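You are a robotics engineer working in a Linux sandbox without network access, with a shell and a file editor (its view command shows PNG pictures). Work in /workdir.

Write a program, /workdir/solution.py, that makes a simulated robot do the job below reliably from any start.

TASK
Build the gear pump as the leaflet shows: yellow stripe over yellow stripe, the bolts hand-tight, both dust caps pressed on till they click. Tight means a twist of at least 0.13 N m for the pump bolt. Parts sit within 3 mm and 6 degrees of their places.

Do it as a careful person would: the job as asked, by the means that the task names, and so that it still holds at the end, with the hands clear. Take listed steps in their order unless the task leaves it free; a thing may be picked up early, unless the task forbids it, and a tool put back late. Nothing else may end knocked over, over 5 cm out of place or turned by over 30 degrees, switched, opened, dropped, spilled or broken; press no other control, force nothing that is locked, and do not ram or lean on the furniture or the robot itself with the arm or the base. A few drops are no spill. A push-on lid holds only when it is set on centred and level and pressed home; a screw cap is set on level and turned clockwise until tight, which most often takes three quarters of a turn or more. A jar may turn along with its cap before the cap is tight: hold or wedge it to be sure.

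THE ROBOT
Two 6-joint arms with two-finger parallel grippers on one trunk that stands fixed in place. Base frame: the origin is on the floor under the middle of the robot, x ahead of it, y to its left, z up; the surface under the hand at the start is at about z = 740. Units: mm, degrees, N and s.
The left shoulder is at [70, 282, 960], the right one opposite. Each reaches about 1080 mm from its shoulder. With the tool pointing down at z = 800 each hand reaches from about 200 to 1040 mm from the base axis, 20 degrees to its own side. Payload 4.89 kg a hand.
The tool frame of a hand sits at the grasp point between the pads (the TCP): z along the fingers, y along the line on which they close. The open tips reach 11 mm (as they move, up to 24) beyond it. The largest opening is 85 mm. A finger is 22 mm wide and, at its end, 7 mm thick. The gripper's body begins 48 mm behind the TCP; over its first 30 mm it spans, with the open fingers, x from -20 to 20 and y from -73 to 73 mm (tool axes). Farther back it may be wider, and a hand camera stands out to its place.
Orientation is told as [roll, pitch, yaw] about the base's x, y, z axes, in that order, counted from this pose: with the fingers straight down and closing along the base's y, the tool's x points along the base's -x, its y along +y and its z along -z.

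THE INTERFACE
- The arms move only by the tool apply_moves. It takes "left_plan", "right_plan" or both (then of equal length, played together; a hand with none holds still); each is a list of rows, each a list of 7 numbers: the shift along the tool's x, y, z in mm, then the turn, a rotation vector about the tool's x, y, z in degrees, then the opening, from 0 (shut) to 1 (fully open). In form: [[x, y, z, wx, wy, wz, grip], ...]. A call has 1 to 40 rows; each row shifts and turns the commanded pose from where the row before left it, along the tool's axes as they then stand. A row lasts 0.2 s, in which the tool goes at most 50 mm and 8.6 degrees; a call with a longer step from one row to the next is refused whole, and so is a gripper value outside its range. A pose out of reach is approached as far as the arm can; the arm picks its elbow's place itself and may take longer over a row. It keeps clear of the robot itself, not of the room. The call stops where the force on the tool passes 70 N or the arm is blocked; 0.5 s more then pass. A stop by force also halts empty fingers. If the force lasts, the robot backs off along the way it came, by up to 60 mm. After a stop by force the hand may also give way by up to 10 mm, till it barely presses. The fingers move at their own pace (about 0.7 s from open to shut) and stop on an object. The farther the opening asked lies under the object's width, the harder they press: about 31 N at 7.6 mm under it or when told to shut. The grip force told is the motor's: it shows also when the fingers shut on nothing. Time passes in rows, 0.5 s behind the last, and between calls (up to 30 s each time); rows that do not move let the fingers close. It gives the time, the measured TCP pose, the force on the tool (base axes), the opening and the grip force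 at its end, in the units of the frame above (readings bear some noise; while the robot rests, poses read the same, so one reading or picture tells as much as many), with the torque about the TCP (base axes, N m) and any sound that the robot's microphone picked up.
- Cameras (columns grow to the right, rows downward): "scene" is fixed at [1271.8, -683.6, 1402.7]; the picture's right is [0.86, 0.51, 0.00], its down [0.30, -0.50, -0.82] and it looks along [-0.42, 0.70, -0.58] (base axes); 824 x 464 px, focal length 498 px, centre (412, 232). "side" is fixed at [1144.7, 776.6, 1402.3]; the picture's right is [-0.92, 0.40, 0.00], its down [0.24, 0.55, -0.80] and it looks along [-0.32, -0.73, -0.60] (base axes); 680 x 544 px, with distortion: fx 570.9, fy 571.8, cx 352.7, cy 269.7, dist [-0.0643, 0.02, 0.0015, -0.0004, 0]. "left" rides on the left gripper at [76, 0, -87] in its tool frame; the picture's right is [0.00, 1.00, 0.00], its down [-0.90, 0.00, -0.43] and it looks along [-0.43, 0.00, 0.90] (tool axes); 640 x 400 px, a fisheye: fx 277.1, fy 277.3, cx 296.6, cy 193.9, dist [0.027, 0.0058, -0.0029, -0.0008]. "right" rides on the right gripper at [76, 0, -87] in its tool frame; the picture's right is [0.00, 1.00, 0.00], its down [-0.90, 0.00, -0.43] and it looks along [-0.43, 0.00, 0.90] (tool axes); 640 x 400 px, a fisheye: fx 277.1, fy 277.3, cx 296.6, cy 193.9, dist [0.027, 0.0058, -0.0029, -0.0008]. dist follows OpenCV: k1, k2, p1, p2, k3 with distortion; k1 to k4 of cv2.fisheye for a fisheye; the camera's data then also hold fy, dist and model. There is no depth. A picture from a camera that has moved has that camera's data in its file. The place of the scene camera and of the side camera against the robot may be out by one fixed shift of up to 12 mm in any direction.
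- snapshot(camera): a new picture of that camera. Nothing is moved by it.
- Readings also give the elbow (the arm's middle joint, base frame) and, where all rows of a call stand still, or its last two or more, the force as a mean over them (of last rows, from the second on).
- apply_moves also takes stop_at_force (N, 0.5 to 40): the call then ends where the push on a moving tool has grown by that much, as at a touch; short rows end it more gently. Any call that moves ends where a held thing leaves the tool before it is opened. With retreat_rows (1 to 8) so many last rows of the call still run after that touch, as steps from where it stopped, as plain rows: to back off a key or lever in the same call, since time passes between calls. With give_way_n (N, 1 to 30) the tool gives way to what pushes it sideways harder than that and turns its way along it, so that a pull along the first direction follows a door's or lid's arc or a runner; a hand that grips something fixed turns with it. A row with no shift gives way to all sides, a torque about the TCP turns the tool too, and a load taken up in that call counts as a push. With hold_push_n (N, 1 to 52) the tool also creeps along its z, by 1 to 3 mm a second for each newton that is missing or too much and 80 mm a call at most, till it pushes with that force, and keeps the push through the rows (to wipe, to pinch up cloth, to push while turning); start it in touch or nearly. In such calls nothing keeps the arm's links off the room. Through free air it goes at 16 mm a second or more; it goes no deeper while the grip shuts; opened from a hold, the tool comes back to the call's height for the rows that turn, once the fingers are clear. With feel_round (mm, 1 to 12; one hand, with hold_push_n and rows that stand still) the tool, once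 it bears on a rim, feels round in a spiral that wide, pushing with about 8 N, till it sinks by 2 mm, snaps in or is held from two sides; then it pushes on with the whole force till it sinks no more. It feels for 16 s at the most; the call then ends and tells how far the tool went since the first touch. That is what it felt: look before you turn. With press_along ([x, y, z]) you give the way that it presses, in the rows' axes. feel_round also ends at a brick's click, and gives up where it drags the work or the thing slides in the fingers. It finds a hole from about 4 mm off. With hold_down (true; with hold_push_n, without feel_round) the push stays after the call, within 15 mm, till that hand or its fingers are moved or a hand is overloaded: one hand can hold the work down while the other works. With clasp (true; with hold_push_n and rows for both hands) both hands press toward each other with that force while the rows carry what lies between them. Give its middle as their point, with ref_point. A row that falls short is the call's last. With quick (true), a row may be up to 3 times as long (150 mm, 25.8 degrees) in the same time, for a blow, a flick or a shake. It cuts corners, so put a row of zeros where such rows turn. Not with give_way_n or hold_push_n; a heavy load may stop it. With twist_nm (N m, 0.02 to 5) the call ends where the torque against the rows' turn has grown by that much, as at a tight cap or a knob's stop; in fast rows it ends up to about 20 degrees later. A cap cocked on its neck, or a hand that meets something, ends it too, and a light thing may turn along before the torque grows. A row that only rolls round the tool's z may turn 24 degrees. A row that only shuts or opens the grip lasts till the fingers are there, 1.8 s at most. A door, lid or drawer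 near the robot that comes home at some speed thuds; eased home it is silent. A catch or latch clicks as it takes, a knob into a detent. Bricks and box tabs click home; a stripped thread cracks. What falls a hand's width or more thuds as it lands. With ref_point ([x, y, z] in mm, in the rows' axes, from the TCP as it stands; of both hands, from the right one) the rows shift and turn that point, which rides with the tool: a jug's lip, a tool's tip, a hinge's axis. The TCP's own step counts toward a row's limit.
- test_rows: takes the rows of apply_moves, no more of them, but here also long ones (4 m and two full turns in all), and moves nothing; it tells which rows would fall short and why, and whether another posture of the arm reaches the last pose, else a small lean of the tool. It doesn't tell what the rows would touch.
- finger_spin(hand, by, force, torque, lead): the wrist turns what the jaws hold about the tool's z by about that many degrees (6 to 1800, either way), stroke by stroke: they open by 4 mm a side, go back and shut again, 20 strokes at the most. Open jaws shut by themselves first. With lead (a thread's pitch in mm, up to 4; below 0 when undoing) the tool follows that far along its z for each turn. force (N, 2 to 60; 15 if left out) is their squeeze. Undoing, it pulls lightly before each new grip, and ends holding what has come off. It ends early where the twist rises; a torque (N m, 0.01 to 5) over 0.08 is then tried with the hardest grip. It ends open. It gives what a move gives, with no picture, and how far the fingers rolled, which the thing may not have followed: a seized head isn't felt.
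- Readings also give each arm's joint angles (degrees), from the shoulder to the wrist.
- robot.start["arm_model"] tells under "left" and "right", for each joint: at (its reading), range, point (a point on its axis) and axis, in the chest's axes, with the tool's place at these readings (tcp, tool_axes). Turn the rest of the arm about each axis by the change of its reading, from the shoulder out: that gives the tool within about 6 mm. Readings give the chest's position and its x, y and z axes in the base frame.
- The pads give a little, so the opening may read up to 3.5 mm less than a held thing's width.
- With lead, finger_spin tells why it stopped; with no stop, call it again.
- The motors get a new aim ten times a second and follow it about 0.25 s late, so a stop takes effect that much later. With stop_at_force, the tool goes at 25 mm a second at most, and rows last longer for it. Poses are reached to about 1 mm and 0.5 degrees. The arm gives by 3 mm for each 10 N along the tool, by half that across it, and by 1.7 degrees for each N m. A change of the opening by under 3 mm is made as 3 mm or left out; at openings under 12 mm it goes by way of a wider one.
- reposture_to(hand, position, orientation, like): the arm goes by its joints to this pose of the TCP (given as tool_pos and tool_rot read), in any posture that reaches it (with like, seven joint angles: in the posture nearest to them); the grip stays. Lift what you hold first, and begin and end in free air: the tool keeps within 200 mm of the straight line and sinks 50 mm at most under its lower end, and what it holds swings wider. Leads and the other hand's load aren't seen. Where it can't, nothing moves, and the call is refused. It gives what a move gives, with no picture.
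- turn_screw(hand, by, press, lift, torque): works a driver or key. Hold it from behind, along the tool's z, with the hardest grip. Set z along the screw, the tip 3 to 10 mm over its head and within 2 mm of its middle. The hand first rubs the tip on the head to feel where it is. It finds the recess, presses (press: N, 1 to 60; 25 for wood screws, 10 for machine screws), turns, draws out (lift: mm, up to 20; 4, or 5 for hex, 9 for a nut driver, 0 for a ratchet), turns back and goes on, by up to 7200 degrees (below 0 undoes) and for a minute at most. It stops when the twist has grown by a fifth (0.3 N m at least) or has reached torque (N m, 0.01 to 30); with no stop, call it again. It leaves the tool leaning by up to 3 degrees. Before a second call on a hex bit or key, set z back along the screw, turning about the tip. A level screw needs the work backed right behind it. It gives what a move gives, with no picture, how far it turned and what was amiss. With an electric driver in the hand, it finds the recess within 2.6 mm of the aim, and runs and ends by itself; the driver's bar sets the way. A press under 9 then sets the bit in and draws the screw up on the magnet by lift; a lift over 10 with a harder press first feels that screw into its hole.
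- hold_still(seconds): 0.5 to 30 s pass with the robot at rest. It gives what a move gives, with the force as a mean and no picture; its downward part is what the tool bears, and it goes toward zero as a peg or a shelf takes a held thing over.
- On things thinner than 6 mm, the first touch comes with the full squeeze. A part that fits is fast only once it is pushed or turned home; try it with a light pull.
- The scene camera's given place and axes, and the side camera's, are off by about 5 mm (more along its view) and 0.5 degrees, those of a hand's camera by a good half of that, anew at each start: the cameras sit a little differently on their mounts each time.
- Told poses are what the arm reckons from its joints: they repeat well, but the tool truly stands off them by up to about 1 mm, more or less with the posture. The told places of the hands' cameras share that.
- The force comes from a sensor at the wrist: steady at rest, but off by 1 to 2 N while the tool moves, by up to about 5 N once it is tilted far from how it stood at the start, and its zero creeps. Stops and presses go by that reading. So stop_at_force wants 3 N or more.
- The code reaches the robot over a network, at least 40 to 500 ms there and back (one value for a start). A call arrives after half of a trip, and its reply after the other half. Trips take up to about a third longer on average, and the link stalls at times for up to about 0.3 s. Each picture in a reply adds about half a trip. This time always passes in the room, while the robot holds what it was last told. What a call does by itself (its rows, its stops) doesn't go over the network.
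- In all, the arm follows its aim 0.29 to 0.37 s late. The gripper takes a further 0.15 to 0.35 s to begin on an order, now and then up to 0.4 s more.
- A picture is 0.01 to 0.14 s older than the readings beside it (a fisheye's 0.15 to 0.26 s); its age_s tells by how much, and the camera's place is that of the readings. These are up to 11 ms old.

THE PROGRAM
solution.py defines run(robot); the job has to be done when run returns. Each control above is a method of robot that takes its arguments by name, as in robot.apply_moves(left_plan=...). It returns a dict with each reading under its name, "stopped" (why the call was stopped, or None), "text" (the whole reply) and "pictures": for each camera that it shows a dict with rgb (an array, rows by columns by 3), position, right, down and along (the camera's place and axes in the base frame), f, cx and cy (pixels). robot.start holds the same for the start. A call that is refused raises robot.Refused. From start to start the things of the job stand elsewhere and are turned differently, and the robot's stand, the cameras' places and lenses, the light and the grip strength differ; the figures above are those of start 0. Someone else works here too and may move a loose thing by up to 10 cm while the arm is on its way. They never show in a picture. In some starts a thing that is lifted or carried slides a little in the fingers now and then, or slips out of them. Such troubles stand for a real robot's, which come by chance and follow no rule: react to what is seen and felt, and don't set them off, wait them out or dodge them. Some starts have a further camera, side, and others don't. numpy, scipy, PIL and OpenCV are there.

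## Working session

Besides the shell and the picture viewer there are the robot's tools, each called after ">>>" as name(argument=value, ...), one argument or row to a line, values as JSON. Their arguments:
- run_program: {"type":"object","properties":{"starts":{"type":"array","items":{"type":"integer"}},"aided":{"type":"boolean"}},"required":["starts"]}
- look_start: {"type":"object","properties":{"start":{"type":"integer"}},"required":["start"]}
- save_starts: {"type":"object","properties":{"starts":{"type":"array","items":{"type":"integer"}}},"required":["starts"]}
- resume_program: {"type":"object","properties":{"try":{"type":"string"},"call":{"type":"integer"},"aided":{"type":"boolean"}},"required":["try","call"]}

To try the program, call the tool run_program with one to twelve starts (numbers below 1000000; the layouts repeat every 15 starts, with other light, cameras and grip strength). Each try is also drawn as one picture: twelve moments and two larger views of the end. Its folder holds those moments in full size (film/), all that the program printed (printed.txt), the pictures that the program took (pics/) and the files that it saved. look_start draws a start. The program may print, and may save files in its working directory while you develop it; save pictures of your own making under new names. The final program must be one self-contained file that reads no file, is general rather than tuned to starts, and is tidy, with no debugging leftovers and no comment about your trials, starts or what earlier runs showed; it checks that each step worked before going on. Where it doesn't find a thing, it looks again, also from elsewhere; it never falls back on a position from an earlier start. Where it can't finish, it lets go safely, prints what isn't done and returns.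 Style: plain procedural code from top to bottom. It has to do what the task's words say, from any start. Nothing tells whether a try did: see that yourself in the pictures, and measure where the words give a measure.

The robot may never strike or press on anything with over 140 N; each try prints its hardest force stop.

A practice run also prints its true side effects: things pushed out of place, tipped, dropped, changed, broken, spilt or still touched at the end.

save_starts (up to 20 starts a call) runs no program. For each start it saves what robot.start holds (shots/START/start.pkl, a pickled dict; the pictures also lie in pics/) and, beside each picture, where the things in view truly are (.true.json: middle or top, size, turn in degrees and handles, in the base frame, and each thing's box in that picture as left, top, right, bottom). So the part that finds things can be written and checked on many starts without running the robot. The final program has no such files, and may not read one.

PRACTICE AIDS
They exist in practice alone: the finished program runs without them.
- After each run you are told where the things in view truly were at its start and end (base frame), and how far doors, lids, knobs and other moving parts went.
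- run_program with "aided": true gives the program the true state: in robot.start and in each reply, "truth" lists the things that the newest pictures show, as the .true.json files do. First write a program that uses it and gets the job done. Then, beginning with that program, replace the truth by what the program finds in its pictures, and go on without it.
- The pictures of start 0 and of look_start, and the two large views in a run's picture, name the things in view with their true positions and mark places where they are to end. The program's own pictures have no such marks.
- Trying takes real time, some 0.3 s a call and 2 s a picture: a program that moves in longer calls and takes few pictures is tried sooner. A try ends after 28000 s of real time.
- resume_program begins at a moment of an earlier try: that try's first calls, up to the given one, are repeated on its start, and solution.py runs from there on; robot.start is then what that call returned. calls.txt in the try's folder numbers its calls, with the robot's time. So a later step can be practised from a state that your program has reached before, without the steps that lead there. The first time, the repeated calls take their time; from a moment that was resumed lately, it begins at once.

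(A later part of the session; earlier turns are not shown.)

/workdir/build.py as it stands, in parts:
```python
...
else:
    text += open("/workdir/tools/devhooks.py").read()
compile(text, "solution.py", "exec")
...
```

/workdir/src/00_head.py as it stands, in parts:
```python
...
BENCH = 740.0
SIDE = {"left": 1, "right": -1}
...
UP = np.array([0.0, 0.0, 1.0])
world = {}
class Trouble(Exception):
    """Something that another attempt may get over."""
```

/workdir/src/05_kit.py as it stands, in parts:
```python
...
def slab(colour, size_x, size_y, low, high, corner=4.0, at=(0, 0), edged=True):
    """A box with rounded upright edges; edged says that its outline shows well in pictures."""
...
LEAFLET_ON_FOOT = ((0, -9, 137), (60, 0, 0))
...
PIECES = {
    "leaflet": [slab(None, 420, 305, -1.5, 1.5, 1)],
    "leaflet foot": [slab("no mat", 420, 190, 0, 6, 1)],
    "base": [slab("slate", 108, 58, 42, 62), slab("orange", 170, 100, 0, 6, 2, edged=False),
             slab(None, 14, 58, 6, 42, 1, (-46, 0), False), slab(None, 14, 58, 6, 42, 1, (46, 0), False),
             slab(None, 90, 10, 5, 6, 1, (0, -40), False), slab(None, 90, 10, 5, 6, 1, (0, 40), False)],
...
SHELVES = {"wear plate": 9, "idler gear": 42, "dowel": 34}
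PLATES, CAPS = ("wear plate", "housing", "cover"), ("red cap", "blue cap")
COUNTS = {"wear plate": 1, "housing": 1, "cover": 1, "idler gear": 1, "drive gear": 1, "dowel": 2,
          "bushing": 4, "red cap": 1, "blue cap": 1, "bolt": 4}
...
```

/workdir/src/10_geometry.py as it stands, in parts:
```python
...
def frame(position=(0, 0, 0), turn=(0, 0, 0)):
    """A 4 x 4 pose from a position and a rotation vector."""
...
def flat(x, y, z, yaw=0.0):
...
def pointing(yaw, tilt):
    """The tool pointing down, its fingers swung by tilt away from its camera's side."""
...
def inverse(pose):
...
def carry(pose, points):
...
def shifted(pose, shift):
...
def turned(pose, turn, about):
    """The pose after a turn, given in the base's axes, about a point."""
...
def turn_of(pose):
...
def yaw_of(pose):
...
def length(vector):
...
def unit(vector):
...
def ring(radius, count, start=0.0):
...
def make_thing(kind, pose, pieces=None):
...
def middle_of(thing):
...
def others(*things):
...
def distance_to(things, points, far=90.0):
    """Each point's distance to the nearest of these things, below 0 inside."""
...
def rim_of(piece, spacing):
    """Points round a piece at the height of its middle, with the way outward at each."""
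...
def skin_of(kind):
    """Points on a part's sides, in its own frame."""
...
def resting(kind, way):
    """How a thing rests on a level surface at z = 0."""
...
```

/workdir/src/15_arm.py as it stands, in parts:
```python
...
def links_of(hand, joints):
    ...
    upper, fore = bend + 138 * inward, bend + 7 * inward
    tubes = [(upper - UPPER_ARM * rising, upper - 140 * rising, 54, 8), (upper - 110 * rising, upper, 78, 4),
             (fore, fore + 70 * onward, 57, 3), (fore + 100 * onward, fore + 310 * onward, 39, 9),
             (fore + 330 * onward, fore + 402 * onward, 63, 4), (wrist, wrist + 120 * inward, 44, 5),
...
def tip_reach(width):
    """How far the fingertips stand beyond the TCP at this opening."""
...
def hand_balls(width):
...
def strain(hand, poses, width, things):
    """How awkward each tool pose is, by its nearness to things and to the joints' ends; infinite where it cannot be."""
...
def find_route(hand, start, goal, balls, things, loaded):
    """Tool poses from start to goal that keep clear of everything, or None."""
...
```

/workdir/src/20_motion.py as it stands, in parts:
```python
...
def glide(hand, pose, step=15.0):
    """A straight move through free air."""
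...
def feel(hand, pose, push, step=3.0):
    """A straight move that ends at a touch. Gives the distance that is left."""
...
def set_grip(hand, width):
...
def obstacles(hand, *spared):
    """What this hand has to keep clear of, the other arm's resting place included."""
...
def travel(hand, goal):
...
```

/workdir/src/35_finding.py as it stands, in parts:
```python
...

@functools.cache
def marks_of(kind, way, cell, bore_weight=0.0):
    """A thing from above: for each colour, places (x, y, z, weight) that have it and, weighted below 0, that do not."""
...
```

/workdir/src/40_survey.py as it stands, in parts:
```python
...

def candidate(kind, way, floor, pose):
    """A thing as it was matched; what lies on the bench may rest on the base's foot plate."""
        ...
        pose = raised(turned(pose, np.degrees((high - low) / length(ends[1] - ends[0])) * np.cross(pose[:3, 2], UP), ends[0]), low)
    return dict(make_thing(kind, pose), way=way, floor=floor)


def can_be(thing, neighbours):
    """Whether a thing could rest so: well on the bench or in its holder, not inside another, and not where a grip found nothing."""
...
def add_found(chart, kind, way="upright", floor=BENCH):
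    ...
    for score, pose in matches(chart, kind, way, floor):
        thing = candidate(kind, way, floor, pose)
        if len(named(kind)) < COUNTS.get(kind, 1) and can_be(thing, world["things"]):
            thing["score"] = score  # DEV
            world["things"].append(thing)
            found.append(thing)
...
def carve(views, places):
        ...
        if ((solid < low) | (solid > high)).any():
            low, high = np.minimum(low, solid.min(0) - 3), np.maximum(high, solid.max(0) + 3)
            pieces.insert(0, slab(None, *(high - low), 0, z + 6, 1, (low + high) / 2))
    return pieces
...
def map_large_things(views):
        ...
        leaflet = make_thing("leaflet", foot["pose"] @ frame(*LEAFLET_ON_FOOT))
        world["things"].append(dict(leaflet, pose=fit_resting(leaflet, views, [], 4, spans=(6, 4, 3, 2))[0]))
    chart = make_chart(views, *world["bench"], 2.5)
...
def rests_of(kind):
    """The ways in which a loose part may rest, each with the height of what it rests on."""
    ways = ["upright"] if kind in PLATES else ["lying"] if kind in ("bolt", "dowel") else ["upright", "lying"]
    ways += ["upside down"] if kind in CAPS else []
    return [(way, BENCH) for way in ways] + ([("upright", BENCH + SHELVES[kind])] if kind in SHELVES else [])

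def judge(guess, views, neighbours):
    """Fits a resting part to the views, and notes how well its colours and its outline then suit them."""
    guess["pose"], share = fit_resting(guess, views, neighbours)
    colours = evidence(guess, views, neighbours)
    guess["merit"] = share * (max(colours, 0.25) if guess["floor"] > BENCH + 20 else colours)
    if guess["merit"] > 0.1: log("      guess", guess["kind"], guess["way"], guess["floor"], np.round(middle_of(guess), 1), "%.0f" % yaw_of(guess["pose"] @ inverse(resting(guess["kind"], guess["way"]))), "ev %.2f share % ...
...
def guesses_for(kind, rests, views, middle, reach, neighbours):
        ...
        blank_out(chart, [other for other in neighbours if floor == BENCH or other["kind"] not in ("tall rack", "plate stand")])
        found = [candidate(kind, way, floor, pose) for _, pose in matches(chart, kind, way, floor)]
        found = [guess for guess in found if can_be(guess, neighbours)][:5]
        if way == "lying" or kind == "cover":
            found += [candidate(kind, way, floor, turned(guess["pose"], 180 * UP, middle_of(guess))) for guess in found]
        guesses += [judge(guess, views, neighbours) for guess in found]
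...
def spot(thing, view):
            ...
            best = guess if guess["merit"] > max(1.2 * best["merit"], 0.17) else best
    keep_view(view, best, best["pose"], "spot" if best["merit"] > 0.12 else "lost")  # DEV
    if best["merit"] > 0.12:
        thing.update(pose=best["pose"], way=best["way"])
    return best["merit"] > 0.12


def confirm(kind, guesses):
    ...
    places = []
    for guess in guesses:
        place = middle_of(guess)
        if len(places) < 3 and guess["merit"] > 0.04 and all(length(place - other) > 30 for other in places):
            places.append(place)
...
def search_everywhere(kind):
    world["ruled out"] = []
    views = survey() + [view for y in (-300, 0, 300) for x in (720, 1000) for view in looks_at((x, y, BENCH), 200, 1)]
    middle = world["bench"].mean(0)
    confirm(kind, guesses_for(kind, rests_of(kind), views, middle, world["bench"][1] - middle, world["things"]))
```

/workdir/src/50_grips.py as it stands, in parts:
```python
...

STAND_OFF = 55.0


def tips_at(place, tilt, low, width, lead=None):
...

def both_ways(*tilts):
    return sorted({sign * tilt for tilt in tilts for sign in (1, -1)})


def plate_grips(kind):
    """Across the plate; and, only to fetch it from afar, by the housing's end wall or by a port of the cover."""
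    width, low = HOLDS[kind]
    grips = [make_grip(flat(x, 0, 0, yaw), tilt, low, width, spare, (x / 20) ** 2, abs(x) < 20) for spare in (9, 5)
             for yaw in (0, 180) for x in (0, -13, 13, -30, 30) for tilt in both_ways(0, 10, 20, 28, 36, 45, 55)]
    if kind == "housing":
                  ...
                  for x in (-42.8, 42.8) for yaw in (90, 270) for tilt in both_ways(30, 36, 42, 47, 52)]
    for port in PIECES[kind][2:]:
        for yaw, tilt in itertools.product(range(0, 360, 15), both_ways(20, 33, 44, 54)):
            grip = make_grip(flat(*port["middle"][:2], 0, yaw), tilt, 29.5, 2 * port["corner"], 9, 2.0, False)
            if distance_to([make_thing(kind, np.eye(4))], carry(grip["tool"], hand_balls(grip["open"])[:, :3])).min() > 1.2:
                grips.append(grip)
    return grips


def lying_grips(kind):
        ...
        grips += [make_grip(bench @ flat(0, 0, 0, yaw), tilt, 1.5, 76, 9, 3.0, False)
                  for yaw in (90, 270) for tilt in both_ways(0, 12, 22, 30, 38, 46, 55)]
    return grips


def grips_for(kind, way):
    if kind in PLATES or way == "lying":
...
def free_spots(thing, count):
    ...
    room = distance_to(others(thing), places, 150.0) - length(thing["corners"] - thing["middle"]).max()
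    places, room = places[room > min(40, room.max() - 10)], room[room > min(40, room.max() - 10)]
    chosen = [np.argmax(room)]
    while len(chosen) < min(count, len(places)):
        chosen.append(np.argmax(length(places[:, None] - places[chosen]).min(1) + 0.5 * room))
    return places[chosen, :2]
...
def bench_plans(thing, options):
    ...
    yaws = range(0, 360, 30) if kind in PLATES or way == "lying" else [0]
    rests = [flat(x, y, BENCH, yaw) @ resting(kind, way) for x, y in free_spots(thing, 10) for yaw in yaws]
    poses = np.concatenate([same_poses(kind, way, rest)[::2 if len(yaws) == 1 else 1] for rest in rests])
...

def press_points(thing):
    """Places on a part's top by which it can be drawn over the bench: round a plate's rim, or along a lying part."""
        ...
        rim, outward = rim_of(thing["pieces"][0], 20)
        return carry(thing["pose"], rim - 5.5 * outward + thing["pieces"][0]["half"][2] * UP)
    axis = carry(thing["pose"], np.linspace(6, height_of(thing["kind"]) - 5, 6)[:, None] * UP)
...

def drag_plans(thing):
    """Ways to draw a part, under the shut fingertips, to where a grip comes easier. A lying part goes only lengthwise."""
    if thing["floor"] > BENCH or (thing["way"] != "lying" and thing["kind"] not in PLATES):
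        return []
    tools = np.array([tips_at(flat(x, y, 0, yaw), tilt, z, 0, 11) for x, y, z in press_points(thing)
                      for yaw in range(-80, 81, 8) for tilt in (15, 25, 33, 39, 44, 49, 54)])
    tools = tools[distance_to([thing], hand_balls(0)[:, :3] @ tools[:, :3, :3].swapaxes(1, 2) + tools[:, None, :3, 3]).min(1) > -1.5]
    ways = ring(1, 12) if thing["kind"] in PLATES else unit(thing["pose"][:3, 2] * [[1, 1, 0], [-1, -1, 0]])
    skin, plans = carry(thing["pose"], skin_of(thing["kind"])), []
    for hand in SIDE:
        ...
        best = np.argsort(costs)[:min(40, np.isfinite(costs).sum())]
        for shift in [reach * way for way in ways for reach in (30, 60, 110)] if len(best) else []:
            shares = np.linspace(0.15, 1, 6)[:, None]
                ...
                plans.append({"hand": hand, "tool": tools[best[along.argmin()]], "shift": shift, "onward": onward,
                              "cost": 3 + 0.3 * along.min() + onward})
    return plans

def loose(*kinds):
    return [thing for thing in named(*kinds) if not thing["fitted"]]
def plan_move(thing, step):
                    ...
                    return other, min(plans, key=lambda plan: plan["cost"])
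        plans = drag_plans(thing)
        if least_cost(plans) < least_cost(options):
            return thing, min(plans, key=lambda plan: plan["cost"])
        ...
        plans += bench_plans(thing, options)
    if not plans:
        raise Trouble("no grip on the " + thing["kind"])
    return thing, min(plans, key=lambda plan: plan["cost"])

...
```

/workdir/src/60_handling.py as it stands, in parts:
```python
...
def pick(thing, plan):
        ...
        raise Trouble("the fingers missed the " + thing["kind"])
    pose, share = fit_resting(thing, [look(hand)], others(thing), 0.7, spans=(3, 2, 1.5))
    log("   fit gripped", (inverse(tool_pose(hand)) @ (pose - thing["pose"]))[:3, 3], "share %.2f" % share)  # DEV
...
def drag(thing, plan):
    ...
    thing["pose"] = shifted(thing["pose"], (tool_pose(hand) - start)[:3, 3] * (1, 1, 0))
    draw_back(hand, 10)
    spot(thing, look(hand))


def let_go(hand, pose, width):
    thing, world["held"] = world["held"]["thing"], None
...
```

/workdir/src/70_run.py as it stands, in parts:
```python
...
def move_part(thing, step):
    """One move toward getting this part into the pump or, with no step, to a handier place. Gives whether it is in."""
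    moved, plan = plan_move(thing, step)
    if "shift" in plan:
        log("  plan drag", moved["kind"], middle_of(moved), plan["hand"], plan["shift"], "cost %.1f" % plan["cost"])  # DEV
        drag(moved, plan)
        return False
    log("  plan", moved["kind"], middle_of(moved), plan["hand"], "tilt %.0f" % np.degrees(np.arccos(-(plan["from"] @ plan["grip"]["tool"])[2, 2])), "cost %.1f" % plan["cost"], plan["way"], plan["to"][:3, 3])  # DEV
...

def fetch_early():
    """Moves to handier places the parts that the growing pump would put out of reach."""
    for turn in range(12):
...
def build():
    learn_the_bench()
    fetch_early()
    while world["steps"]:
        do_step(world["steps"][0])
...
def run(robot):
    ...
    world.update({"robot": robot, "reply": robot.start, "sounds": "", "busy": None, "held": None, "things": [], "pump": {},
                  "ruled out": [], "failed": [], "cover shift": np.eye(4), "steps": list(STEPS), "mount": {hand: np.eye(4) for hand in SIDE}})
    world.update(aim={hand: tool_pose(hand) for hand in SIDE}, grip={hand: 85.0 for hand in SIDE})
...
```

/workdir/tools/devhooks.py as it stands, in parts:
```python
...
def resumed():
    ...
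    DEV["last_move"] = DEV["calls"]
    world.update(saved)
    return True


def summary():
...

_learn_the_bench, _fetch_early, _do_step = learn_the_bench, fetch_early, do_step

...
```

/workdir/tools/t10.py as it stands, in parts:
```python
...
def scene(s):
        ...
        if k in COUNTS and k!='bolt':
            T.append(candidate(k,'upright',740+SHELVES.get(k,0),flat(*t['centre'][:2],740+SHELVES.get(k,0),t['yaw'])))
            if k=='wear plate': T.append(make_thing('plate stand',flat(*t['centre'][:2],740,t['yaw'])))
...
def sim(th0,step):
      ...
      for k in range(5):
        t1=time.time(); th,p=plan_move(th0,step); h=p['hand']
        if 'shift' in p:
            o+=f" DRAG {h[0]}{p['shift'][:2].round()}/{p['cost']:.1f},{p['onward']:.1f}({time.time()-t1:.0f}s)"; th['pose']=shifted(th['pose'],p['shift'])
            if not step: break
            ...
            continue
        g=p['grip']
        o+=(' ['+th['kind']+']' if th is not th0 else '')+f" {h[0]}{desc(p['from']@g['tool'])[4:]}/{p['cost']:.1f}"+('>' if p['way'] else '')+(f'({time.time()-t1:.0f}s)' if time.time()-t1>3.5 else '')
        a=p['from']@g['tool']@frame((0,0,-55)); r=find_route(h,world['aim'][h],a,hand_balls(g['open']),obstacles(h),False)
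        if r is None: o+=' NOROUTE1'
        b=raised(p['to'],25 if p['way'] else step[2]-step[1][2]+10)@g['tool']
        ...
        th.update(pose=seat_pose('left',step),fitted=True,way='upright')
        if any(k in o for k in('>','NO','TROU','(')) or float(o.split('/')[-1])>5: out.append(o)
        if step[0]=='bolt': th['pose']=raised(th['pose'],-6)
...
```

View /workdir/view/a.png

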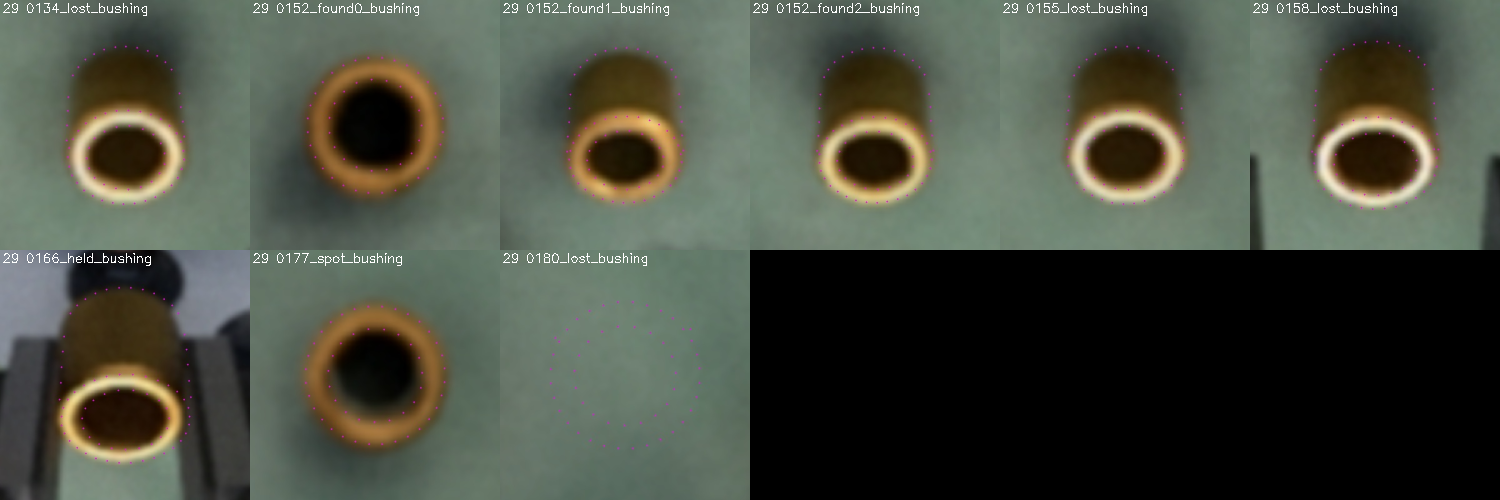

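```bash
cd /workdir && cp -r src src_027 && python - <<'E'
import re
def sub(f,a,b,n=1):
    s=open('src/'+f).read(); assert s.count(a)>=1,(f,a); assert n==0 or s.count(a)==n,(f,a,s.count(a)); open('src/'+f,'w').write(s.replace(a,b))
sub('15_arm.py',"""(upper - 110 * rising, upper, 78, 4),
""","""(upper - 110 * rising, upper + 19 * inward, 79, 5), (upper, upper, 79, 1),
""")
sub('40_survey.py',"""            low, high = np.minimum(low, solid.min(0) - 3), np.maximum(high, solid.max(0) + 3)
            pieces.insert(0, slab(None, *(high - low), 0, z + 6, 1, (low + high) / 2))""","""            low, high = np.minimum(low, solid.min(0)), np.maximum(high, solid.max(0))
            pieces.insert(0, slab(None, *(high - low), 0, z + 3, 1, (low + high) / 2))""")
sub('40_survey.py','''def candidate(kind, way, floor, pose):''','''def candidate(kind, way, floor, pose, score):''')
sub('40_survey.py',"way=way, floor=floor)\n\n\ndef can_be","way=way, floor=floor, score=score)\n\n\ndef can_be")
sub('40_survey.py',"""        thing = candidate(kind, way, floor, pose)
""","""        thing = candidate(kind, way, floor, pose, score)
""")
sub('40_survey.py',"""            thing["score"] = score  # DEV
""","")
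sub('40_survey.py',"""    ways = ["upright"] if kind in PLATES else ["lying"] if kind in ("bolt", "dowel") else ["upright", "lying"]
    ways += ["upside down"] if kind in CAPS else []
""","""    ways = ["upright"] + ["lying"] * (kind not in PLATES) + ["upside down"] * (kind in CAPS)
""")
sub('40_survey.py',"""    guess["pose"], share = fit_resting(guess, views, neighbours)
    colours = evidence(guess, views, neighbours)
    guess["merit"] = share * (max""","""    guess["pose"], share = fit_resting(guess, views, neighbours)
    colours = evidence(guess, views, neighbours)
    guess["share"], guess["merit"] = share, share * (max""")
sub('40_survey.py',"""[candidate(kind, way, floor, pose) for _, pose in""","""[candidate(kind, way, floor, pose, score) for score, pose in""")
sub('40_survey.py',"""[candidate(kind, way, floor, turned(guess["pose"], 180 * UP, middle_of(guess))) for guess in found]""","""[dict(guess, pose=turned(guess["pose"], 180 * UP, middle_of(guess))) for guess in found]""")
sub('40_survey.py',"""    keep_view(view, best, best["pose"], "spot" if best["merit"] > 0.12 else "lost")  # DEV
    if best["merit"] > 0.12:
        thing.update(pose=best["pose"], way=best["way"])
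    return best["merit"] > 0.12
""","""    shows = best["merit"] > 0.12 or best["share"] > 0.8
    keep_view(view, best, best["pose"], "spot" if shows else "lost")  # DEV
    if shows:
        thing.update(pose=best["pose"], way=best["way"])
    return shows
""")
sub('40_survey.py',"""    for guess in guesses:
        place = middle_of(guess)
        if len(places) < 3 and guess["merit"] > 0.04 and all(""","""    for guess in sorted(guesses, key=lambda guess: -guess["merit"] - 0.3 * guess["score"]):
        place = middle_of(guess)
        if len(places) < 3 and all(""")
sub('40_survey.py',"""    world["ruled out"] = []
    views = survey() + [view for y in (-300, 0, 300) for x in (720, 1000) for view in looks_at((x, y, BENCH), 200, 1)]
""","""    \"\"\"Looks for a part all over the bench, from other places each time.\"\"\"
    world.update({"ruled out": [], "searches": world["searches"] + 1})
    places = [(x, y, BENCH) for y in (-300, 0, 300) for x in (720, 960)] + ring(60, 5)[world["searches"] % 5]
    views = survey() + [view for place in places for view in looks_at(place, 200, 1)]
""")
sub('50_grips.py',"""    places, room = places[room > min(40, room.max() - 10)], room[room > min(40, room.max() - 10)]
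    chosen = [np.argmax(room)]
    while len(chosen) < min(count, len(places)):
        chosen.append(np.argmax(length(places[:, None] - places[chosen]).min(1) + 0.5 * room))""","""    places, room = places[room > min(15, room.max() - 10)], room[room > min(15, room.max() - 10)]
    chosen = [np.argmax(room)]
    while len(chosen) < min(count, len(places)):
        chosen.append(np.argmax(length(places[:, None] - places[chosen]).min(1) + 1.5 * np.minimum(room, 50)))""")
sub('50_grips.py',"free_spots(thing, 10)","free_spots(thing, 12)")
sub('50_grips.py',"rim - 5.5 * outward","rim - 10 * outward")
sub('50_grips.py',""""cost": 3 + 0.3 * along.min() + onward})""",""""cost": (3 if thing["kind"] in PLATES else 10) + 0.3 * along.min() + onward})""")
sub('50_grips.py',"""    if not plans:
        raise Trouble("no grip on the " + thing["kind"])
    return thing, min(plans, key=lambda plan: plan["cost"])""","""    return thing, min(plans, key=lambda plan: plan["cost"], default=None)""")
sub('60_handling.py',"""    draw_back(hand, 10)
    spot(thing, look(hand))
""","""    draw_back(hand, 10)
    search_near(thing)
""")
sub('70_run.py',"""    moved, plan = plan_move(thing, step)
""","""    moved, plan = plan_move(thing, step)
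    if not plan:
        search_near(thing)
        raise Trouble("no grip on the " + thing["kind"])
""")
sub('70_run.py',"""def fetch_early():""",'''def check_the_map():
    """Looks more closely at the parts that showed only faintly, and for those that did not show."""
    for thing in loose(*COUNTS):
        if thing["floor"] == BENCH and thing["score"] < 0.24:
            attempt(search_near, thing)
    for kind, count in COUNTS.items():
        for _ in range(count - len(named(kind))):
            attempt(search_everywhere, kind)


def fetch_early():''')
sub('70_run.py',"""    learn_the_bench()
    fetch_early()""","""    learn_the_bench()
    check_the_map()
    fetch_early()""")
sub('70_run.py',""""ruled out": [], "failed": [],""",""""ruled out": [], "searches": 0, "failed": [],""")
s=open('tools/devhooks.py').read()
s=s.replace("_learn_the_bench, _fetch_early, _do_step = learn_the_bench, fetch_early, do_step","_learn_the_bench, _fetch_early, _do_step, _check_the_map = learn_the_bench, fetch_early, do_step, check_the_map")
s=s.replace("def fetch_early():\n","def check_the_map():\n    if not DEV.get(\"skip early\"):\n        _check_the_map()\n\n\ndef fetch_early():\n")
open('tools/devhooks.py','w').write(s)
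s=open('tools/t10.py').read()
s=s.replace("740+SHELVES.get(k,0),t['yaw'])))","740+SHELVES.get(k,0),t['yaw']),1))")
s=s.replace("t1=time.time(); th,p=plan_move(th0,step); h=p['hand']","t1=time.time(); th,p=plan_move(th0,step)\n        if not p: raise Trouble('no grip')\n        h=p['hand']")
s=s.replace("STAT=[]","""REAL={0:15,1:16,3:18,4:19,5:20,6:21,7:22,8:23,9:24,11:26,12:27,14:29}
_scene=scene
def scene(s):
    _scene(s)
    if s in REAL:
        real=pickle.load(open(f'runs/027_start{REAL[s]}/wmap.pkl','rb'))[0]['things']
        K=('leaflet','leaflet foot','clutter','bolt')
        for t in real:
            if t['kind']=='clutter':
                for p in t['pieces']: p['half']=p['half']-(3,3,1.5); p['middle']=p['middle']-(0,0,1.5)
        world['things']=[t for t in world['things'] if t['kind'] not in K]+[t for t in real if t['kind'] in K]
STAT=[]""")
s=s.replace("or float(o.split('/')[-1])>5","or float(o.split('/')[-1].split(',')[0])>5")
open('tools/t10.py','w').write(s)
E
(python tools/t10.py 0 1 2 3 4 5 6 7 > /tmp/o1.txt 2>&1 &  python tools/t10.py 8 9 10 11 12 13 14 > /tmp/o2.txt 2>&1; wait; cat /tmp/o1.txt /tmp/o2.txt)
```

```text
Still running in the background as job /tmp/bash_jobs.1000/85d892ad71aa (pid 7626).
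```

```bash
cat /tmp/o1.txt /tmp/o2.txt
```

```text
0 66s [390.8 183.3 416.  383.8   0.5] bolt l -40/6.0> l -45/1.5
1 82s [436.7 179.2 453.6 429.5   0.5] EARLY bushing r -36/4.9>; EARLY housing TROUBLE no grip; EARLY housing TROUBLE no grip; EARLY housing TROUBLE no grip; EARLY housing TROUBLE no grip; EARLY bolt r -20/5.5>; EARLY bolt DRAG l[-28. -10.]/14.5,3.8(1s); EARLY bolt l -33/6.0>; housing TROUBLE no grip
2 84s [349.4 170.2 381.3 349.    0.5] EARLY bolt l -20/6.6>; bolt r -33/8.1> r -38/2.7
3 80s [383.8 202.2 411.3 372.1   0.5] housing l -36/8.0> l -10/1.6; bushing r 47/13.1> l -10/1.8; bolt l -15/5.0> l -38/2.4; bolt l -15/5.7> l -52/2.5; bolt l -0/8.5> l -38/1.6
4 66s [390.2 177.7 426.7 406.7   0.4] cover r -33/5.5> r -20/1.2; bolt r -40/7.0> l -52/2.3
5 83s [357.3 196.8 398.4 359.3   0.5] EARLY bolt l 30/10.9>; bolt l -0/9.0> l -52/2.2
6 77s [363.2 163.5 379.8 339.3   0.5] EARLY housing DRAG r[-95. -55.]/4.6,0.8(4s); bolt l -15/5.3> l -52/2.5; bolt l -45/5.9> l -45/1.7
7 81s [297.1 173.2 363.5 342.6   0.5] cover l -20/3.2> r -20/1.3; bolt r -15/4.9> r -52/2.1
8 75s [359.4 198.7 418.4 383.1   0.5] EARLY housing DRAG r[-15. -26.]/7.8,4.4(6s); EARLY housing r -30/6.7>; bolt r 15/6.4> r -30/2.8; bolt l -30/5.6> l -45/1.8
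9 70s [312.1 167.1 357.2 321.3   0.4] wear plate [drive gear] r -10/2.6> r -45/3.7; bolt l -15/4.2> l -38/1.4; bolt l -15/5.2; bolt l -15/4.6> l -38/1.6
10 74s [363.1 163.2 392.3 365.5   0.4] bolt r -30/4.7> r -45/1.5; bolt r -30/6.6> l -52/2.2
11 74s [401.3 178.7 435.7 405.    0.5] EARLY bushing TROUBLE no grip; EARLY bushing TROUBLE no grip; EARLY bushing TROUBLE no grip; EARLY bushing TROUBLE no grip; EARLY cover DRAG l[-52.  30.]/6.7,2.9(5s); housing l -30/7.0> l -20/1.6; bushing TROUBLE no grip; cover l -33/5.6> l -20/1.2; bolt r -30/5.5; bolt r -20/8.5> r -45/1.5
12 61s [337.7 188.1 385.6 356.8   0.5] cover l -20/5.3> l -20/1.2; bolt l -15/4.7> l -45/1.6
13 90s [366.8 157.9 390.7 345.7   0.5] EARLY bolt l -15/4.1>; cover r -33/5.3> l -10/1.2
14 64s [386.7 159.1 406.6 377.4   0.5] EARLY bolt DRAG l[-29.  -7.]/15.6,3.1(1s); EARLY bolt l -32/5.2>; cover l -28/3.6> l -20/1.3
```

```bash
cd /workdir && cat > tools/ed.py <<'E'
def sub(f,a,b,n=1):
    f=f if '/' in f else '/workdir/src/'+f
    s=open(f).read(); assert s.count(a)>=1,(f,a); assert n==0 or s.count(a)==n,(f,a,s.count(a)); open(f,'w').write(s.replace(a,b))
E
python - <<'E'
import sys; sys.path.insert(0,'tools')
from ed import sub
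sub('50_grips.py','''STAND_OFF = 55.0
''','''STAND_OFF = 55.0
LEAFLET_LEEWAY = 32.0
''')
sub('50_grips.py','''def loose(*kinds):''','''def slide_plans(thing):
    """Ways to slide the leaflet's stand a little along its length, so that an elbow gets past it to a part."""
    stand, plans = named("leaflet", "leaflet foot"), []
    for leaflet, side in itertools.product(stand[1:], (1, -1)):
        way, edge = side * leaflet["pose"][:3, 0], carry(leaflet["pose"], (-side * 210, 0, 0))
        shift = way * (LEAFLET_LEEWAY - (leaflet["pose"][:3, 3] - leaflet["home"]) @ way)
        moved = [dict(part, pose=shifted(part["pose"], shift)) for part in stand]
        if length(shift) < 10 or distance_to(others(*stand), carry(moved[0]["pose"], skin_of("leaflet foot"))).min() < 3:
            continue
        onward = least_cost(pick_options(thing, stand, moved))
        tools = np.array([shifted(pointing(yaw_of(leaflet["pose"]) + yaw, side * sign * tilt), edge) @ frame((11 * side * sign, 0, -tip_reach(0)))
                          for yaw, sign in ((0, 1), (180, -1)) for tilt in (25, 35, 45, 55)])
        for hand in SIDE:
            costs = (strain(hand, shifted(tools, -15 * way), 0, obstacles(hand))
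                     + strain(hand, shifted(tools, shift - 15 * way), 0, obstacles(hand, *stand) + moved))
            plans.append({"hand": hand, "tool": tools[costs.argmin()], "slide": shift, "cost": 4 + 0.3 * costs.min() + onward})
    return plans


def loose(*kinds):''')
sub('50_grips.py',"""        plans = drag_plans(thing)
""","""        plans = drag_plans(thing) + slide_plans(thing)
""")
sub('40_survey.py',"""dict(leaflet, pose=fit_resting(leaflet, views, [], 4, spans=(6, 4, 3, 2))[0]))""","""leaflet)
        leaflet["pose"] = fit_resting(leaflet, views, [], 4, spans=(6, 4, 3, 2))[0]
        leaflet["home"] = leaflet["pose"][:3, 3]""")
sub('60_handling.py','''def let_go(hand, pose, width):''','''def slide_leaflet(plan):
    """Pushes the leaflet's stand along with the shut fingertips, and looks where it has come to."""
    hand, back, (foot, leaflet) = plan["hand"], -15 * unit(plan["slide"]), named("leaflet", "leaflet foot")
    world["grip"][hand] = 0
    travel(hand, shifted(plan["tool"], back))
    feel(hand, shifted(plan["tool"], plan["slide"]), 20)
    glide(hand, shifted(plan["tool"], back), 6)
    views = looks_at(carry(plan["tool"], (0, 0, tip_reach(0))), 170, 2)
    fits = [fit_resting(dict(leaflet, pose=shifted(leaflet["pose"], share * plan["slide"])), views, others(leaflet), 4, spans=(8, 6, 4, 3, 2))
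            for share in (1, 0.5, 0)]
    log("   slid", [((fit[0] - leaflet["pose"])[:3, 3], yaw_of(fit[0]) - yaw_of(leaflet["pose"]), fit[1]) for fit in fits])  # DEV
    leaflet["pose"] = max(fits, key=lambda fit: fit[1])[0]
    foot["pose"] = leaflet["pose"] @ inverse(frame(*LEAFLET_ON_FOOT))


def let_go(hand, pose, width):''')
sub('70_run.py','''    if "shift" in plan:''','''    if "slide" in plan:
        log("  plan slide", middle_of(moved), plan["hand"], plan["slide"], "cost %.1f" % plan["cost"])  # DEV
        slide_leaflet(plan)
        return False
    if "shift" in plan:''')
sub('/workdir/tools/t10.py',"""        if 'shift' in p:""","""        if 'slide' in p:
            o+=f" SLIDE {h[0]}{p['slide'][:2].round()}{desc(p['tool'])}/{p['cost']:.1f}"
            if find_route(h,world['aim'][h],shifted(p['tool'],-15*unit(p['slide'])),hand_balls(0),obstacles(h),False) is None: o+=' NOROUTE0'
            for t in named('leaflet','leaflet foot'): t['pose']=shifted(t['pose'],p['slide'])
            if not step: break
            continue
        if 'shift' in p:""")
sub('/workdir/tools/t10.py',"""STAT=[]""","""    for t in named('leaflet'): t['home']=t['pose'][:3,3]
STAT=[]""")
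sub('/workdir/tools/devhooks.py',"""    world.update(saved)
""","""    world.update(saved)
    for t in named("leaflet"):
        t.setdefault("home", t["pose"][:3, 3])
""")
E
(python tools/t10.py 1 6 3 > /tmp/o1.txt 2>&1 &  python tools/t10.py 11 14 8 > /tmp/o2.txt 2>&1; wait; cat /tmp/o1.txt /tmp/o2.txt)
```

```text
1 96s [421.2 170.8 444.7 418.9   0.6] EARLY bushing r -36/4.9>; EARLY housing SLIDE l[ -0. -32.]tilt -35/12.1; EARLY bolt r -20/5.5>; EARLY bolt DRAG l[-28. -10.]/14.5,3.8(1s); EARLY bolt l -33/6.0>; housing l -47/11.4> l -20/1.9
6 88s [363.2 163.5 379.8 339.3   0.5] EARLY housing DRAG r[-95. -55.]/4.6,0.8(4s); bolt l -15/5.3> l -52/2.5; bolt l -45/5.9> l -45/1.7
3 88s [383.8 202.2 411.3 372.1   0.5] housing l -36/8.0> l -10/1.6; bushing r 47/13.1> l -10/1.8; bolt l -15/5.0> l -38/2.4; bolt l -15/5.7> l -52/2.5; bolt l -0/8.5> l -38/1.6
11 88s [391.4 176.4 428.3 399.5   0.6] EARLY bushing SLIDE r[-0. 32.]tilt -35/6.3; EARLY cover DRAG l[-52.  30.]/6.7,2.9(6s); housing l -30/7.0> l -20/1.6; cover l -33/5.6> l -20/1.2; bolt r -30/5.5; bolt r -20/8.5> r -45/1.5
14 71s [386.7 159.1 406.6 377.4   0.5] EARLY bolt DRAG l[-29.  -7.]/15.6,3.1(1s); EARLY bolt l -32/5.2>; cover l -28/3.6> l -20/1.3
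8 84s [359.4 198.7 418.4 383.1   0.5] EARLY housing DRAG r[-15. -26.]/7.8,4.4(7s); EARLY housing r -30/6.7>; bolt r 15/6.4> r -30/2.8; bolt l -30/5.6> l -45/1.8
```

```bash
cd /workdir && python tools/why.py runs/027_start16/wmap.pkl bolt 995 43 | head -9; python tools/why.py runs/027_start29/wmap.pkl bolt 1007 26 | head -9; python - <<'E'
import sys; sys.path.insert(0,'/workdir/tools')
from why import *
for r,xy in ((16,(995,43)),(29,(1007,26))):
    world.update(pickle.load(open(f'runs/027_start{r}/wmap.pkl','rb'))[0])
    for t in named('leaflet'): t['home']=t['pose'][:3,3]
    b=nearest('bolt',xy); print([(o['hand'],round(o['cost'],1),o['grip']['width']) for o in pick_options(b)[:4]],[round(p['cost'],1) for p in slide_plans(b)])
E
```

```text
bolt [994.74  42.88 747.78] axis [0.94 0.33 0.08] 96
  -2.6 left leaflet 0 z [ 0.54 -0.03 -0.84] x [0.79 0.38 0.49] w 10 cost 3.5 [  16.   77.   33.  142.   97. -144.]
  -3.0 left leaflet 0 z [ 0.54 -0.03 -0.84] x [0.79 0.38 0.49] w 10 cost 5.0 [  16.   77.   33.  142.   97. -144.]
  -13.1 left leaflet 0 z [ 0.47  0.17 -0.87] x [0.82 0.29 0.5 ] w 10 cost 3.4 [  19.   83.   18.  125.  108. -145.]
  -13.1 left leaflet 0 z [ 0.47  0.17 -0.87] x [0.82 0.29 0.5 ] w 10 cost 4.9 [  19.   83.   18.  125.  108. -145.]
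  -13.2 left base 0 z [ 0.67  0.24 -0.71] x [0.67 0.24 0.71] w 10 cost 1.5 [  21.   85.   23.  145.  117. -149.]
  -13.2 left base 0 z [ 0.67  0.24 -0.71] x [0.67 0.24 0.71] w 10 cost 3.0 [  21.   85.   23.  145.  117. -149.]
  -14.0 left leaflet 0 z [ 0.54 -0.03 -0.84] x [0.79 0.38 0.49] w 10 cost 2.5 [  16.   79.   29.  140.   97. -144.]
  -14.3 left leaflet 0 z [ 0.54 -0.03 -0.84] x [0.79 0.38 0.49] w 10 cost 4.0 [  16.   79.   29.  140.   97. -144.]
bolt [1006.89   26.33  747.78] axis [-0.97 -0.22  0.08] 152
  -12.5 left leaflet 0 z [ 0.64 -0.02 -0.77] x [0.73 0.32 0.6 ] w 10 cost 1.7 [  18.   78.   35.  151.  100. -147.]
  -12.9 left leaflet 0 z [ 0.64 -0.02 -0.77] x [0.73 0.32 0.6 ] w 10 cost 3.2 [  18.   78.   34.  151.  100. -147.]
  -17.1 left base 0 z [ 0.72  0.02 -0.69] x [0.65 0.32 0.69] w 10 cost 1.8 [  19.   79.   36.  160.  104. -148.]
  -17.7 left base 0 z [ 0.72  0.02 -0.69] x [0.65 0.32 0.69] w 10 cost 3.3 [  19.   80.   36.  160.  104. -148.]
  -18.7 left leaflet 0 z [ 0.53 -0.07 -0.85] x [0.81 0.32 0.49] w 10 cost 1.8 [  16.   79.   29.  140.   95. -148.]
  -18.7 left leaflet 0 z [ 0.53 -0.07 -0.85] x [-0.81 -0.32 -0.49] w 10 cost 1.8 [ 16.  79.  29. 140.  95.  32.]
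  -19.0 left leaflet 0 z [ 0.53 -0.07 -0.85] x [-0.81 -0.32 -0.49] w 10 cost 3.3 [ 16.  79.  29. 140.  95.  32.]
  -19.0 left leaflet 0 z [ 0.53 -0.07 -0.85] x [0.81 0.32 0.49] w 10 cost 3.3 [  16.   79.   29.  140.   95. -148.]
[] [np.float64(inf), np.float64(inf), np.float64(inf), np.float64(inf)]
[] [np.float64(inf), np.float64(inf), np.float64(inf), np.float64(inf)]
```

```bash
cd /workdir && python - <<'E'
import sys; sys.path.insert(0,'tools')
from ed import sub
sub('50_grips.py','''def both_ways(*tilts):
    return sorted({sign * tilt for tilt in tilts for sign in (1, -1)})
''','''def both_ways(*tilts):
    return sorted({sign * tilt for tilt in tilts for sign in (1, -1)})


def clear_of(kind, grips):
    """The grips whose open fingers keep clear of the part itself."""
    part = [make_thing(kind, np.eye(4))]
    return [grip for grip in grips if distance_to(part, carry(grip["tool"], hand_balls(grip["open"])[:, :3])).min() > 1.2]
''')
sub('50_grips.py','''    for port in PIECES[kind][2:]:
        for yaw, tilt in itertools.product(range(0, 360, 15), both_ways(20, 33, 44, 54)):
            grip = make_grip(flat(*port["middle"][:2], 0, yaw), tilt, 29.5, 2 * port["corner"], 9, 2.0, False)
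            if distance_to([make_thing(kind, np.eye(4))], carry(grip["tool"], hand_balls(grip["open"])[:, :3])).min() > 1.2:
                grips.append(grip)
    return grips
''','''    return grips + clear_of(kind, [make_grip(flat(*port["middle"][:2], 0, yaw), tilt, 29.5, 2 * port["corner"], 9, 2.0, False)
                                   for port in PIECES[kind][2:] for yaw in range(0, 360, 15) for tilt in both_ways(20, 33, 44, 54)])


def skew_grips(kind):
    """Askew on a long lying part: the shutting fingers swing it round to where a straight grip reaches it."""
    bench, grips = inverse(resting(kind, "lying")), []
    for station, skew, yaw, tilt in itertools.product((0, -15), both_ways(18, 36), (0, 180), both_ways(15, 30, 42)):
        grip = make_grip(bench @ flat(station, 0, 0, yaw + skew), tilt, 1.5, PIECES[kind][0]["corner"] * 2, 8 + abs(skew) / 2, 4.0, False)
        grips.append(dict(grip, swing=bench @ turned(resting(kind, "lying"), skew * UP, (station, 0, 0))))
    return clear_of(kind, grips)
''')
sub('50_grips.py','''                  for yaw in (90, 270) for tilt in both_ways(0, 12, 22, 30, 38, 46, 55)]
    return grips
''','''                  for yaw in (90, 270) for tilt in both_ways(0, 12, 22, 30, 38, 46, 55)]
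    return grips + (skew_grips(kind) if kind in ("bolt", "dowel") else [])
''')
sub('50_grips.py','''def grips_for(kind, way):''','''@functools.cache
def grips_for(kind, way):''')
s=open('src/50_grips.py').read()
a=s.index('def press_points'); b=s.index('    tools = np.array([tips_at(flat(x, y, 0, yaw), tilt, z, 0, 11)')
s=s[:a]+'''def drag_plans(thing):
    """Ways to draw a plate, under the shut fingertips, to where a grip comes easier."""
    if thing["floor"] > BENCH or thing["kind"] not in PLATES:
        return []
    rim, outward = rim_of(thing["pieces"][0], 20)
    points = carry(thing["pose"], rim - 10 * outward + thing["pieces"][0]["half"][2] * UP)
'''+s[b:]
open('src/50_grips.py','w').write(s)
sub('50_grips.py',"in press_points(thing)","in points")
sub('50_grips.py','''    ways = ring(1, 12) if thing["kind"] in PLATES else unit(thing["pose"][:3, 2] * [[1, 1, 0], [-1, -1, 0]])
''','')
sub('50_grips.py',"for way in ways for reach in (30, 60, 110)]","for way in ring(1, 12) for reach in (30, 60, 110)]")
sub('50_grips.py','''(3 if thing["kind"] in PLATES else 10) + 0.3''','3 + 0.3')
sub('60_handling.py','''    pose, share = fit_resting(thing, [look(hand)], others(thing), 0.7''','''    if "swing" in grip:
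        thing["pose"] = pose_like(thing, plan["from"]) @ grip["swing"]
        set_grip(hand, grip["open"])
        draw_back(hand)
        return False
    pose, share = fit_resting(thing, [look(hand)], others(thing), 0.7''')
sub('/workdir/tools/t10.py',"""        g=p['grip']
""","""        g=p['grip']
        if 'swing' in g:
            o+=f" SWING {h[0]}{turn_of(g['swing'])[0]:.0f}/{p['cost']:.1f}"; th['pose']=p['from']@g['swing']; continue
""")
E
(python tools/t10.py 1 5 2 > /tmp/o1.txt 2>&1 &  python tools/t10.py 14 3 11 > /tmp/o2.txt 2>&1; wait; cat /tmp/o1.txt /tmp/o2.txt)
```

```text
1 97s [433.3 178.1 461.2 421.4   0.6] EARLY bushing r -36/4.9>; EARLY housing SLIDE l[ -0. -32.]tilt -35/12.1; EARLY bolt r -20/5.5>; EARLY bolt SWING l18/9.1 SWING l36/7.8 l -30/7.7>; housing l -47/10.9> l -20/1.6
5 88s [340.8 195.6 393.3 361.7   0.6] bolt l -0/9.0> l -52/2.2
2 99s [349.4 170.2 381.3 349.    0.6] EARLY bolt l -20/6.6>; bolt r -33/8.1> r -38/2.7
14 69s [365.9 175.1 381.6 349.5   0.5] EARLY bolt TROUBLE no grip; EARLY bolt TROUBLE no grip; EARLY bolt TROUBLE no grip; EARLY bolt TROUBLE no grip; cover l -28/3.6> l -20/1.3; bolt TROUBLE no grip
3 95s [383.8 202.2 411.3 372.1   0.6] housing l -36/8.0> l -10/1.6; bushing r 47/13.1> l -10/1.8; bolt l -15/5.0> l -38/2.4; bolt l -15/5.7> l -52/2.5; bolt l -0/8.5> l -38/1.6
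11 86s [391.4 176.4 428.3 399.5   0.6] EARLY bushing SLIDE r[-0. 32.]tilt -35/6.3; EARLY cover DRAG l[-52.  30.]/6.7,2.9(3s); housing l -30/7.0> l -20/1.6; cover l -33/5.6> l -20/1.2; bolt r -30/5.5; bolt r -20/8.5> r -45/1.5
```

```bash
cd /workdir && python - <<'E'
import sys; sys.path.insert(0,'tools')
from ed import sub
sub('50_grips.py','''itertools.product((0, -15), both_ways(18, 36), (0, 180), both_ways(15, 30, 42)):''','''itertools.product((8, -12), both_ways(20, 38, 56), (0, 180), both_ways(20, 33, 43, 52)):''')
sub('50_grips.py','''8 + abs(skew) / 2, 4.0, False)''','''6 + 0.6 * abs(skew), 4.0, False)''')
E
python - <<'E'
import sys; sys.path.insert(0,'/workdir/tools')
from why import *
print(len(skew_grips('bolt')),len(grips_for('bolt','lying')))
for r,xy in ((16,(995,43)),(29,(1007,26)),(20,(1011,81))):
    world.update(pickle.load(open(f'runs/027_start{r}/wmap.pkl','rb'))[0])
    for t in named('leaflet'): t['home']=t['pose'][:3,3]
    b=nearest('bolt',xy); t0=time.time(); O=pick_options(b); print('%.1f s'%(time.time()-t0),[(o['hand'],round(o['cost'],1),o['grip']['open'],(o['from']@o['grip']['tool'])[:3,2]) for o in O[:4]],[round(p['cost'],1) for p in slide_plans(b)])
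    if r==29: why(b,6)
    o=O[0]
    if 'swing' in o['grip']:
        b['pose']=o['from']@o['grip']['swing']; print(middle_of(b),b['pose'][:3,2],[(o['hand'],round(o['cost'],1),o['grip']['open']) for o in pick_options(b)[:4]])
E
```

```text
96 430
0.1 s [('left', np.float64(6.2), 49.6, array([ 0.44, -0.32, -0.84])), ('left', np.float64(6.2), 49.6, array([ 0.55, -0.41, -0.73])), ('left', np.float64(7.0), 28.0, array([ 0.54, -0.01, -0.84])), ('left', np.float64(7.0), 49.6, array([ 0.44, -0.32, -0.84]))] [np.float64(inf), np.float64(10.5), np.float64(9.8), np.float64(inf)]
[993.08  31.86 747.78] [ 0.8  -0.59  0.08] [('left', np.float64(7.1), 22), ('left', np.float64(7.2), 38.8), ('left', np.float64(8.7), 17), ('left', np.float64(8.7), 22)]
0.1 s [] [np.float64(inf), np.float64(inf), np.float64(inf), np.float64(inf)]
bolt [1006.89   26.33  747.78] axis [-0.97 -0.22  0.08] 167
  -12.5 left leaflet 0 z [ 0.64 -0.02 -0.77] x [0.73 0.32 0.6 ] w 10 cost 1.7 [  18.   78.   35.  151.  100. -147.]
  -12.9 left leaflet 0 z [ 0.64 -0.02 -0.77] x [0.73 0.32 0.6 ] w 10 cost 3.2 [  18.   78.   34.  151.  100. -147.]
  -17.1 left base 0 z [ 0.72  0.02 -0.69] x [0.65 0.32 0.69] w 10 cost 1.8 [  19.   79.   36.  160.  104. -148.]
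  -17.7 left base 0 z [ 0.72  0.02 -0.69] x [0.65 0.32 0.69] w 10 cost 3.3 [  19.   80.   36.  160.  104. -148.]
  -18.7 left leaflet 0 z [ 0.53 -0.07 -0.85] x [0.81 0.32 0.49] w 10 cost 1.8 [  16.   79.   29.  140.   95. -148.]
  -18.7 left leaflet 0 z [ 0.53 -0.07 -0.85] x [-0.81 -0.32 -0.49] w 10 cost 1.8 [ 16.  79.  29. 140.  95.  32.]Traceback (most recent call last):
  File "<stdin>", line 9, in <module>
IndexError: list index out of range
```

```bash
cd /workdir && python - <<'E'
import sys; sys.path.insert(0,'/workdir/tools')
from why import *
import why as W
world.update(pickle.load(open(f'runs/027_start29/wmap.pkl','rb'))[0])
b=nearest('bolt',(1007,26)); print(named('leaflet')[0]['pose'][:3,3],yaw_of(named('leaflet')[0]['pose']))
W.grips_for=lambda k,w: skew_grips(k)
why(b,10)
W.grips_for=lambda k,w: [g for g in lying_grips(k) if g['width']>70]
why(b,4)
E
```

```text
[548.46  15.74 877.  ] 90.65512470433656
bolt [1006.89   26.33  747.78] axis [-0.97 -0.22  0.08] 15
  -31.5 left leaflet 0 z [ 0.68 -0.09 -0.73] x [-0.73  0.09 -0.68] w 10.0 cost 4.5 [ 16.  81.  31. 155.  96.   7.]
  -32.4 left leaflet 0 z [ 0.78 -0.1  -0.62] x [-0.61  0.08 -0.79] w 10.0 cost 4.7 [ 17.  82.  36. 170.  97.   6.]
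  -36.6 left leaflet 0 z [ 0.62 -0.29 -0.73] x [ 0.66 -0.31  0.68] w 10.0 cost 4.5 [ 13.  80.  35. 156.  81. 171.]
  -36.6 left leaflet 0 z [ 0.62 -0.29 -0.73] x [-0.66  0.31 -0.68] w 10.0 cost 4.5 [ 13.  80.  35. 156.  81.  -9.]
  -37.7 right leaflet 3 z [ 0.57  0.37 -0.73] x [0.61 0.4  0.68] w 10.0 cost 4.5 [ 15.  86.  20. 148.  78. 167.]
  -37.7 right leaflet 3 z [ 0.57  0.37 -0.73] x [-0.61 -0.4  -0.68] w 10.0 cost 4.5 [ 15.  86.  20. 148.  78. -13.]
  -38.2 left leaflet 3 z [ 0.54 -0.07 -0.84] x [-0.83  0.11 -0.54] w 10.0 cost 4.3 [ 16.  85.  17. 135.  95.   7.]
  -42.0 left leaflet 0 z [ 0.71 -0.34 -0.62] x [ 0.56 -0.26  0.79] w 10.0 cost 4.7 [ 12.  80.  40. 171.  80. 172.]
  -42.0 left leaflet 0 z [ 0.71 -0.34 -0.62] x [-0.56  0.26 -0.79] w 10.0 cost 4.7 [ 12.  80.  40. 171.  80.  -8.]
  -44.1 right idler gear 0 z [ 0.66  0.43 -0.62] x [0.52 0.33 0.79] w 10.0 cost 4.7 [ 14.  85.  28. 164.  76. 168.]
bolt [1006.89   26.33  747.78] axis [-0.97 -0.22  0.08] 0
```

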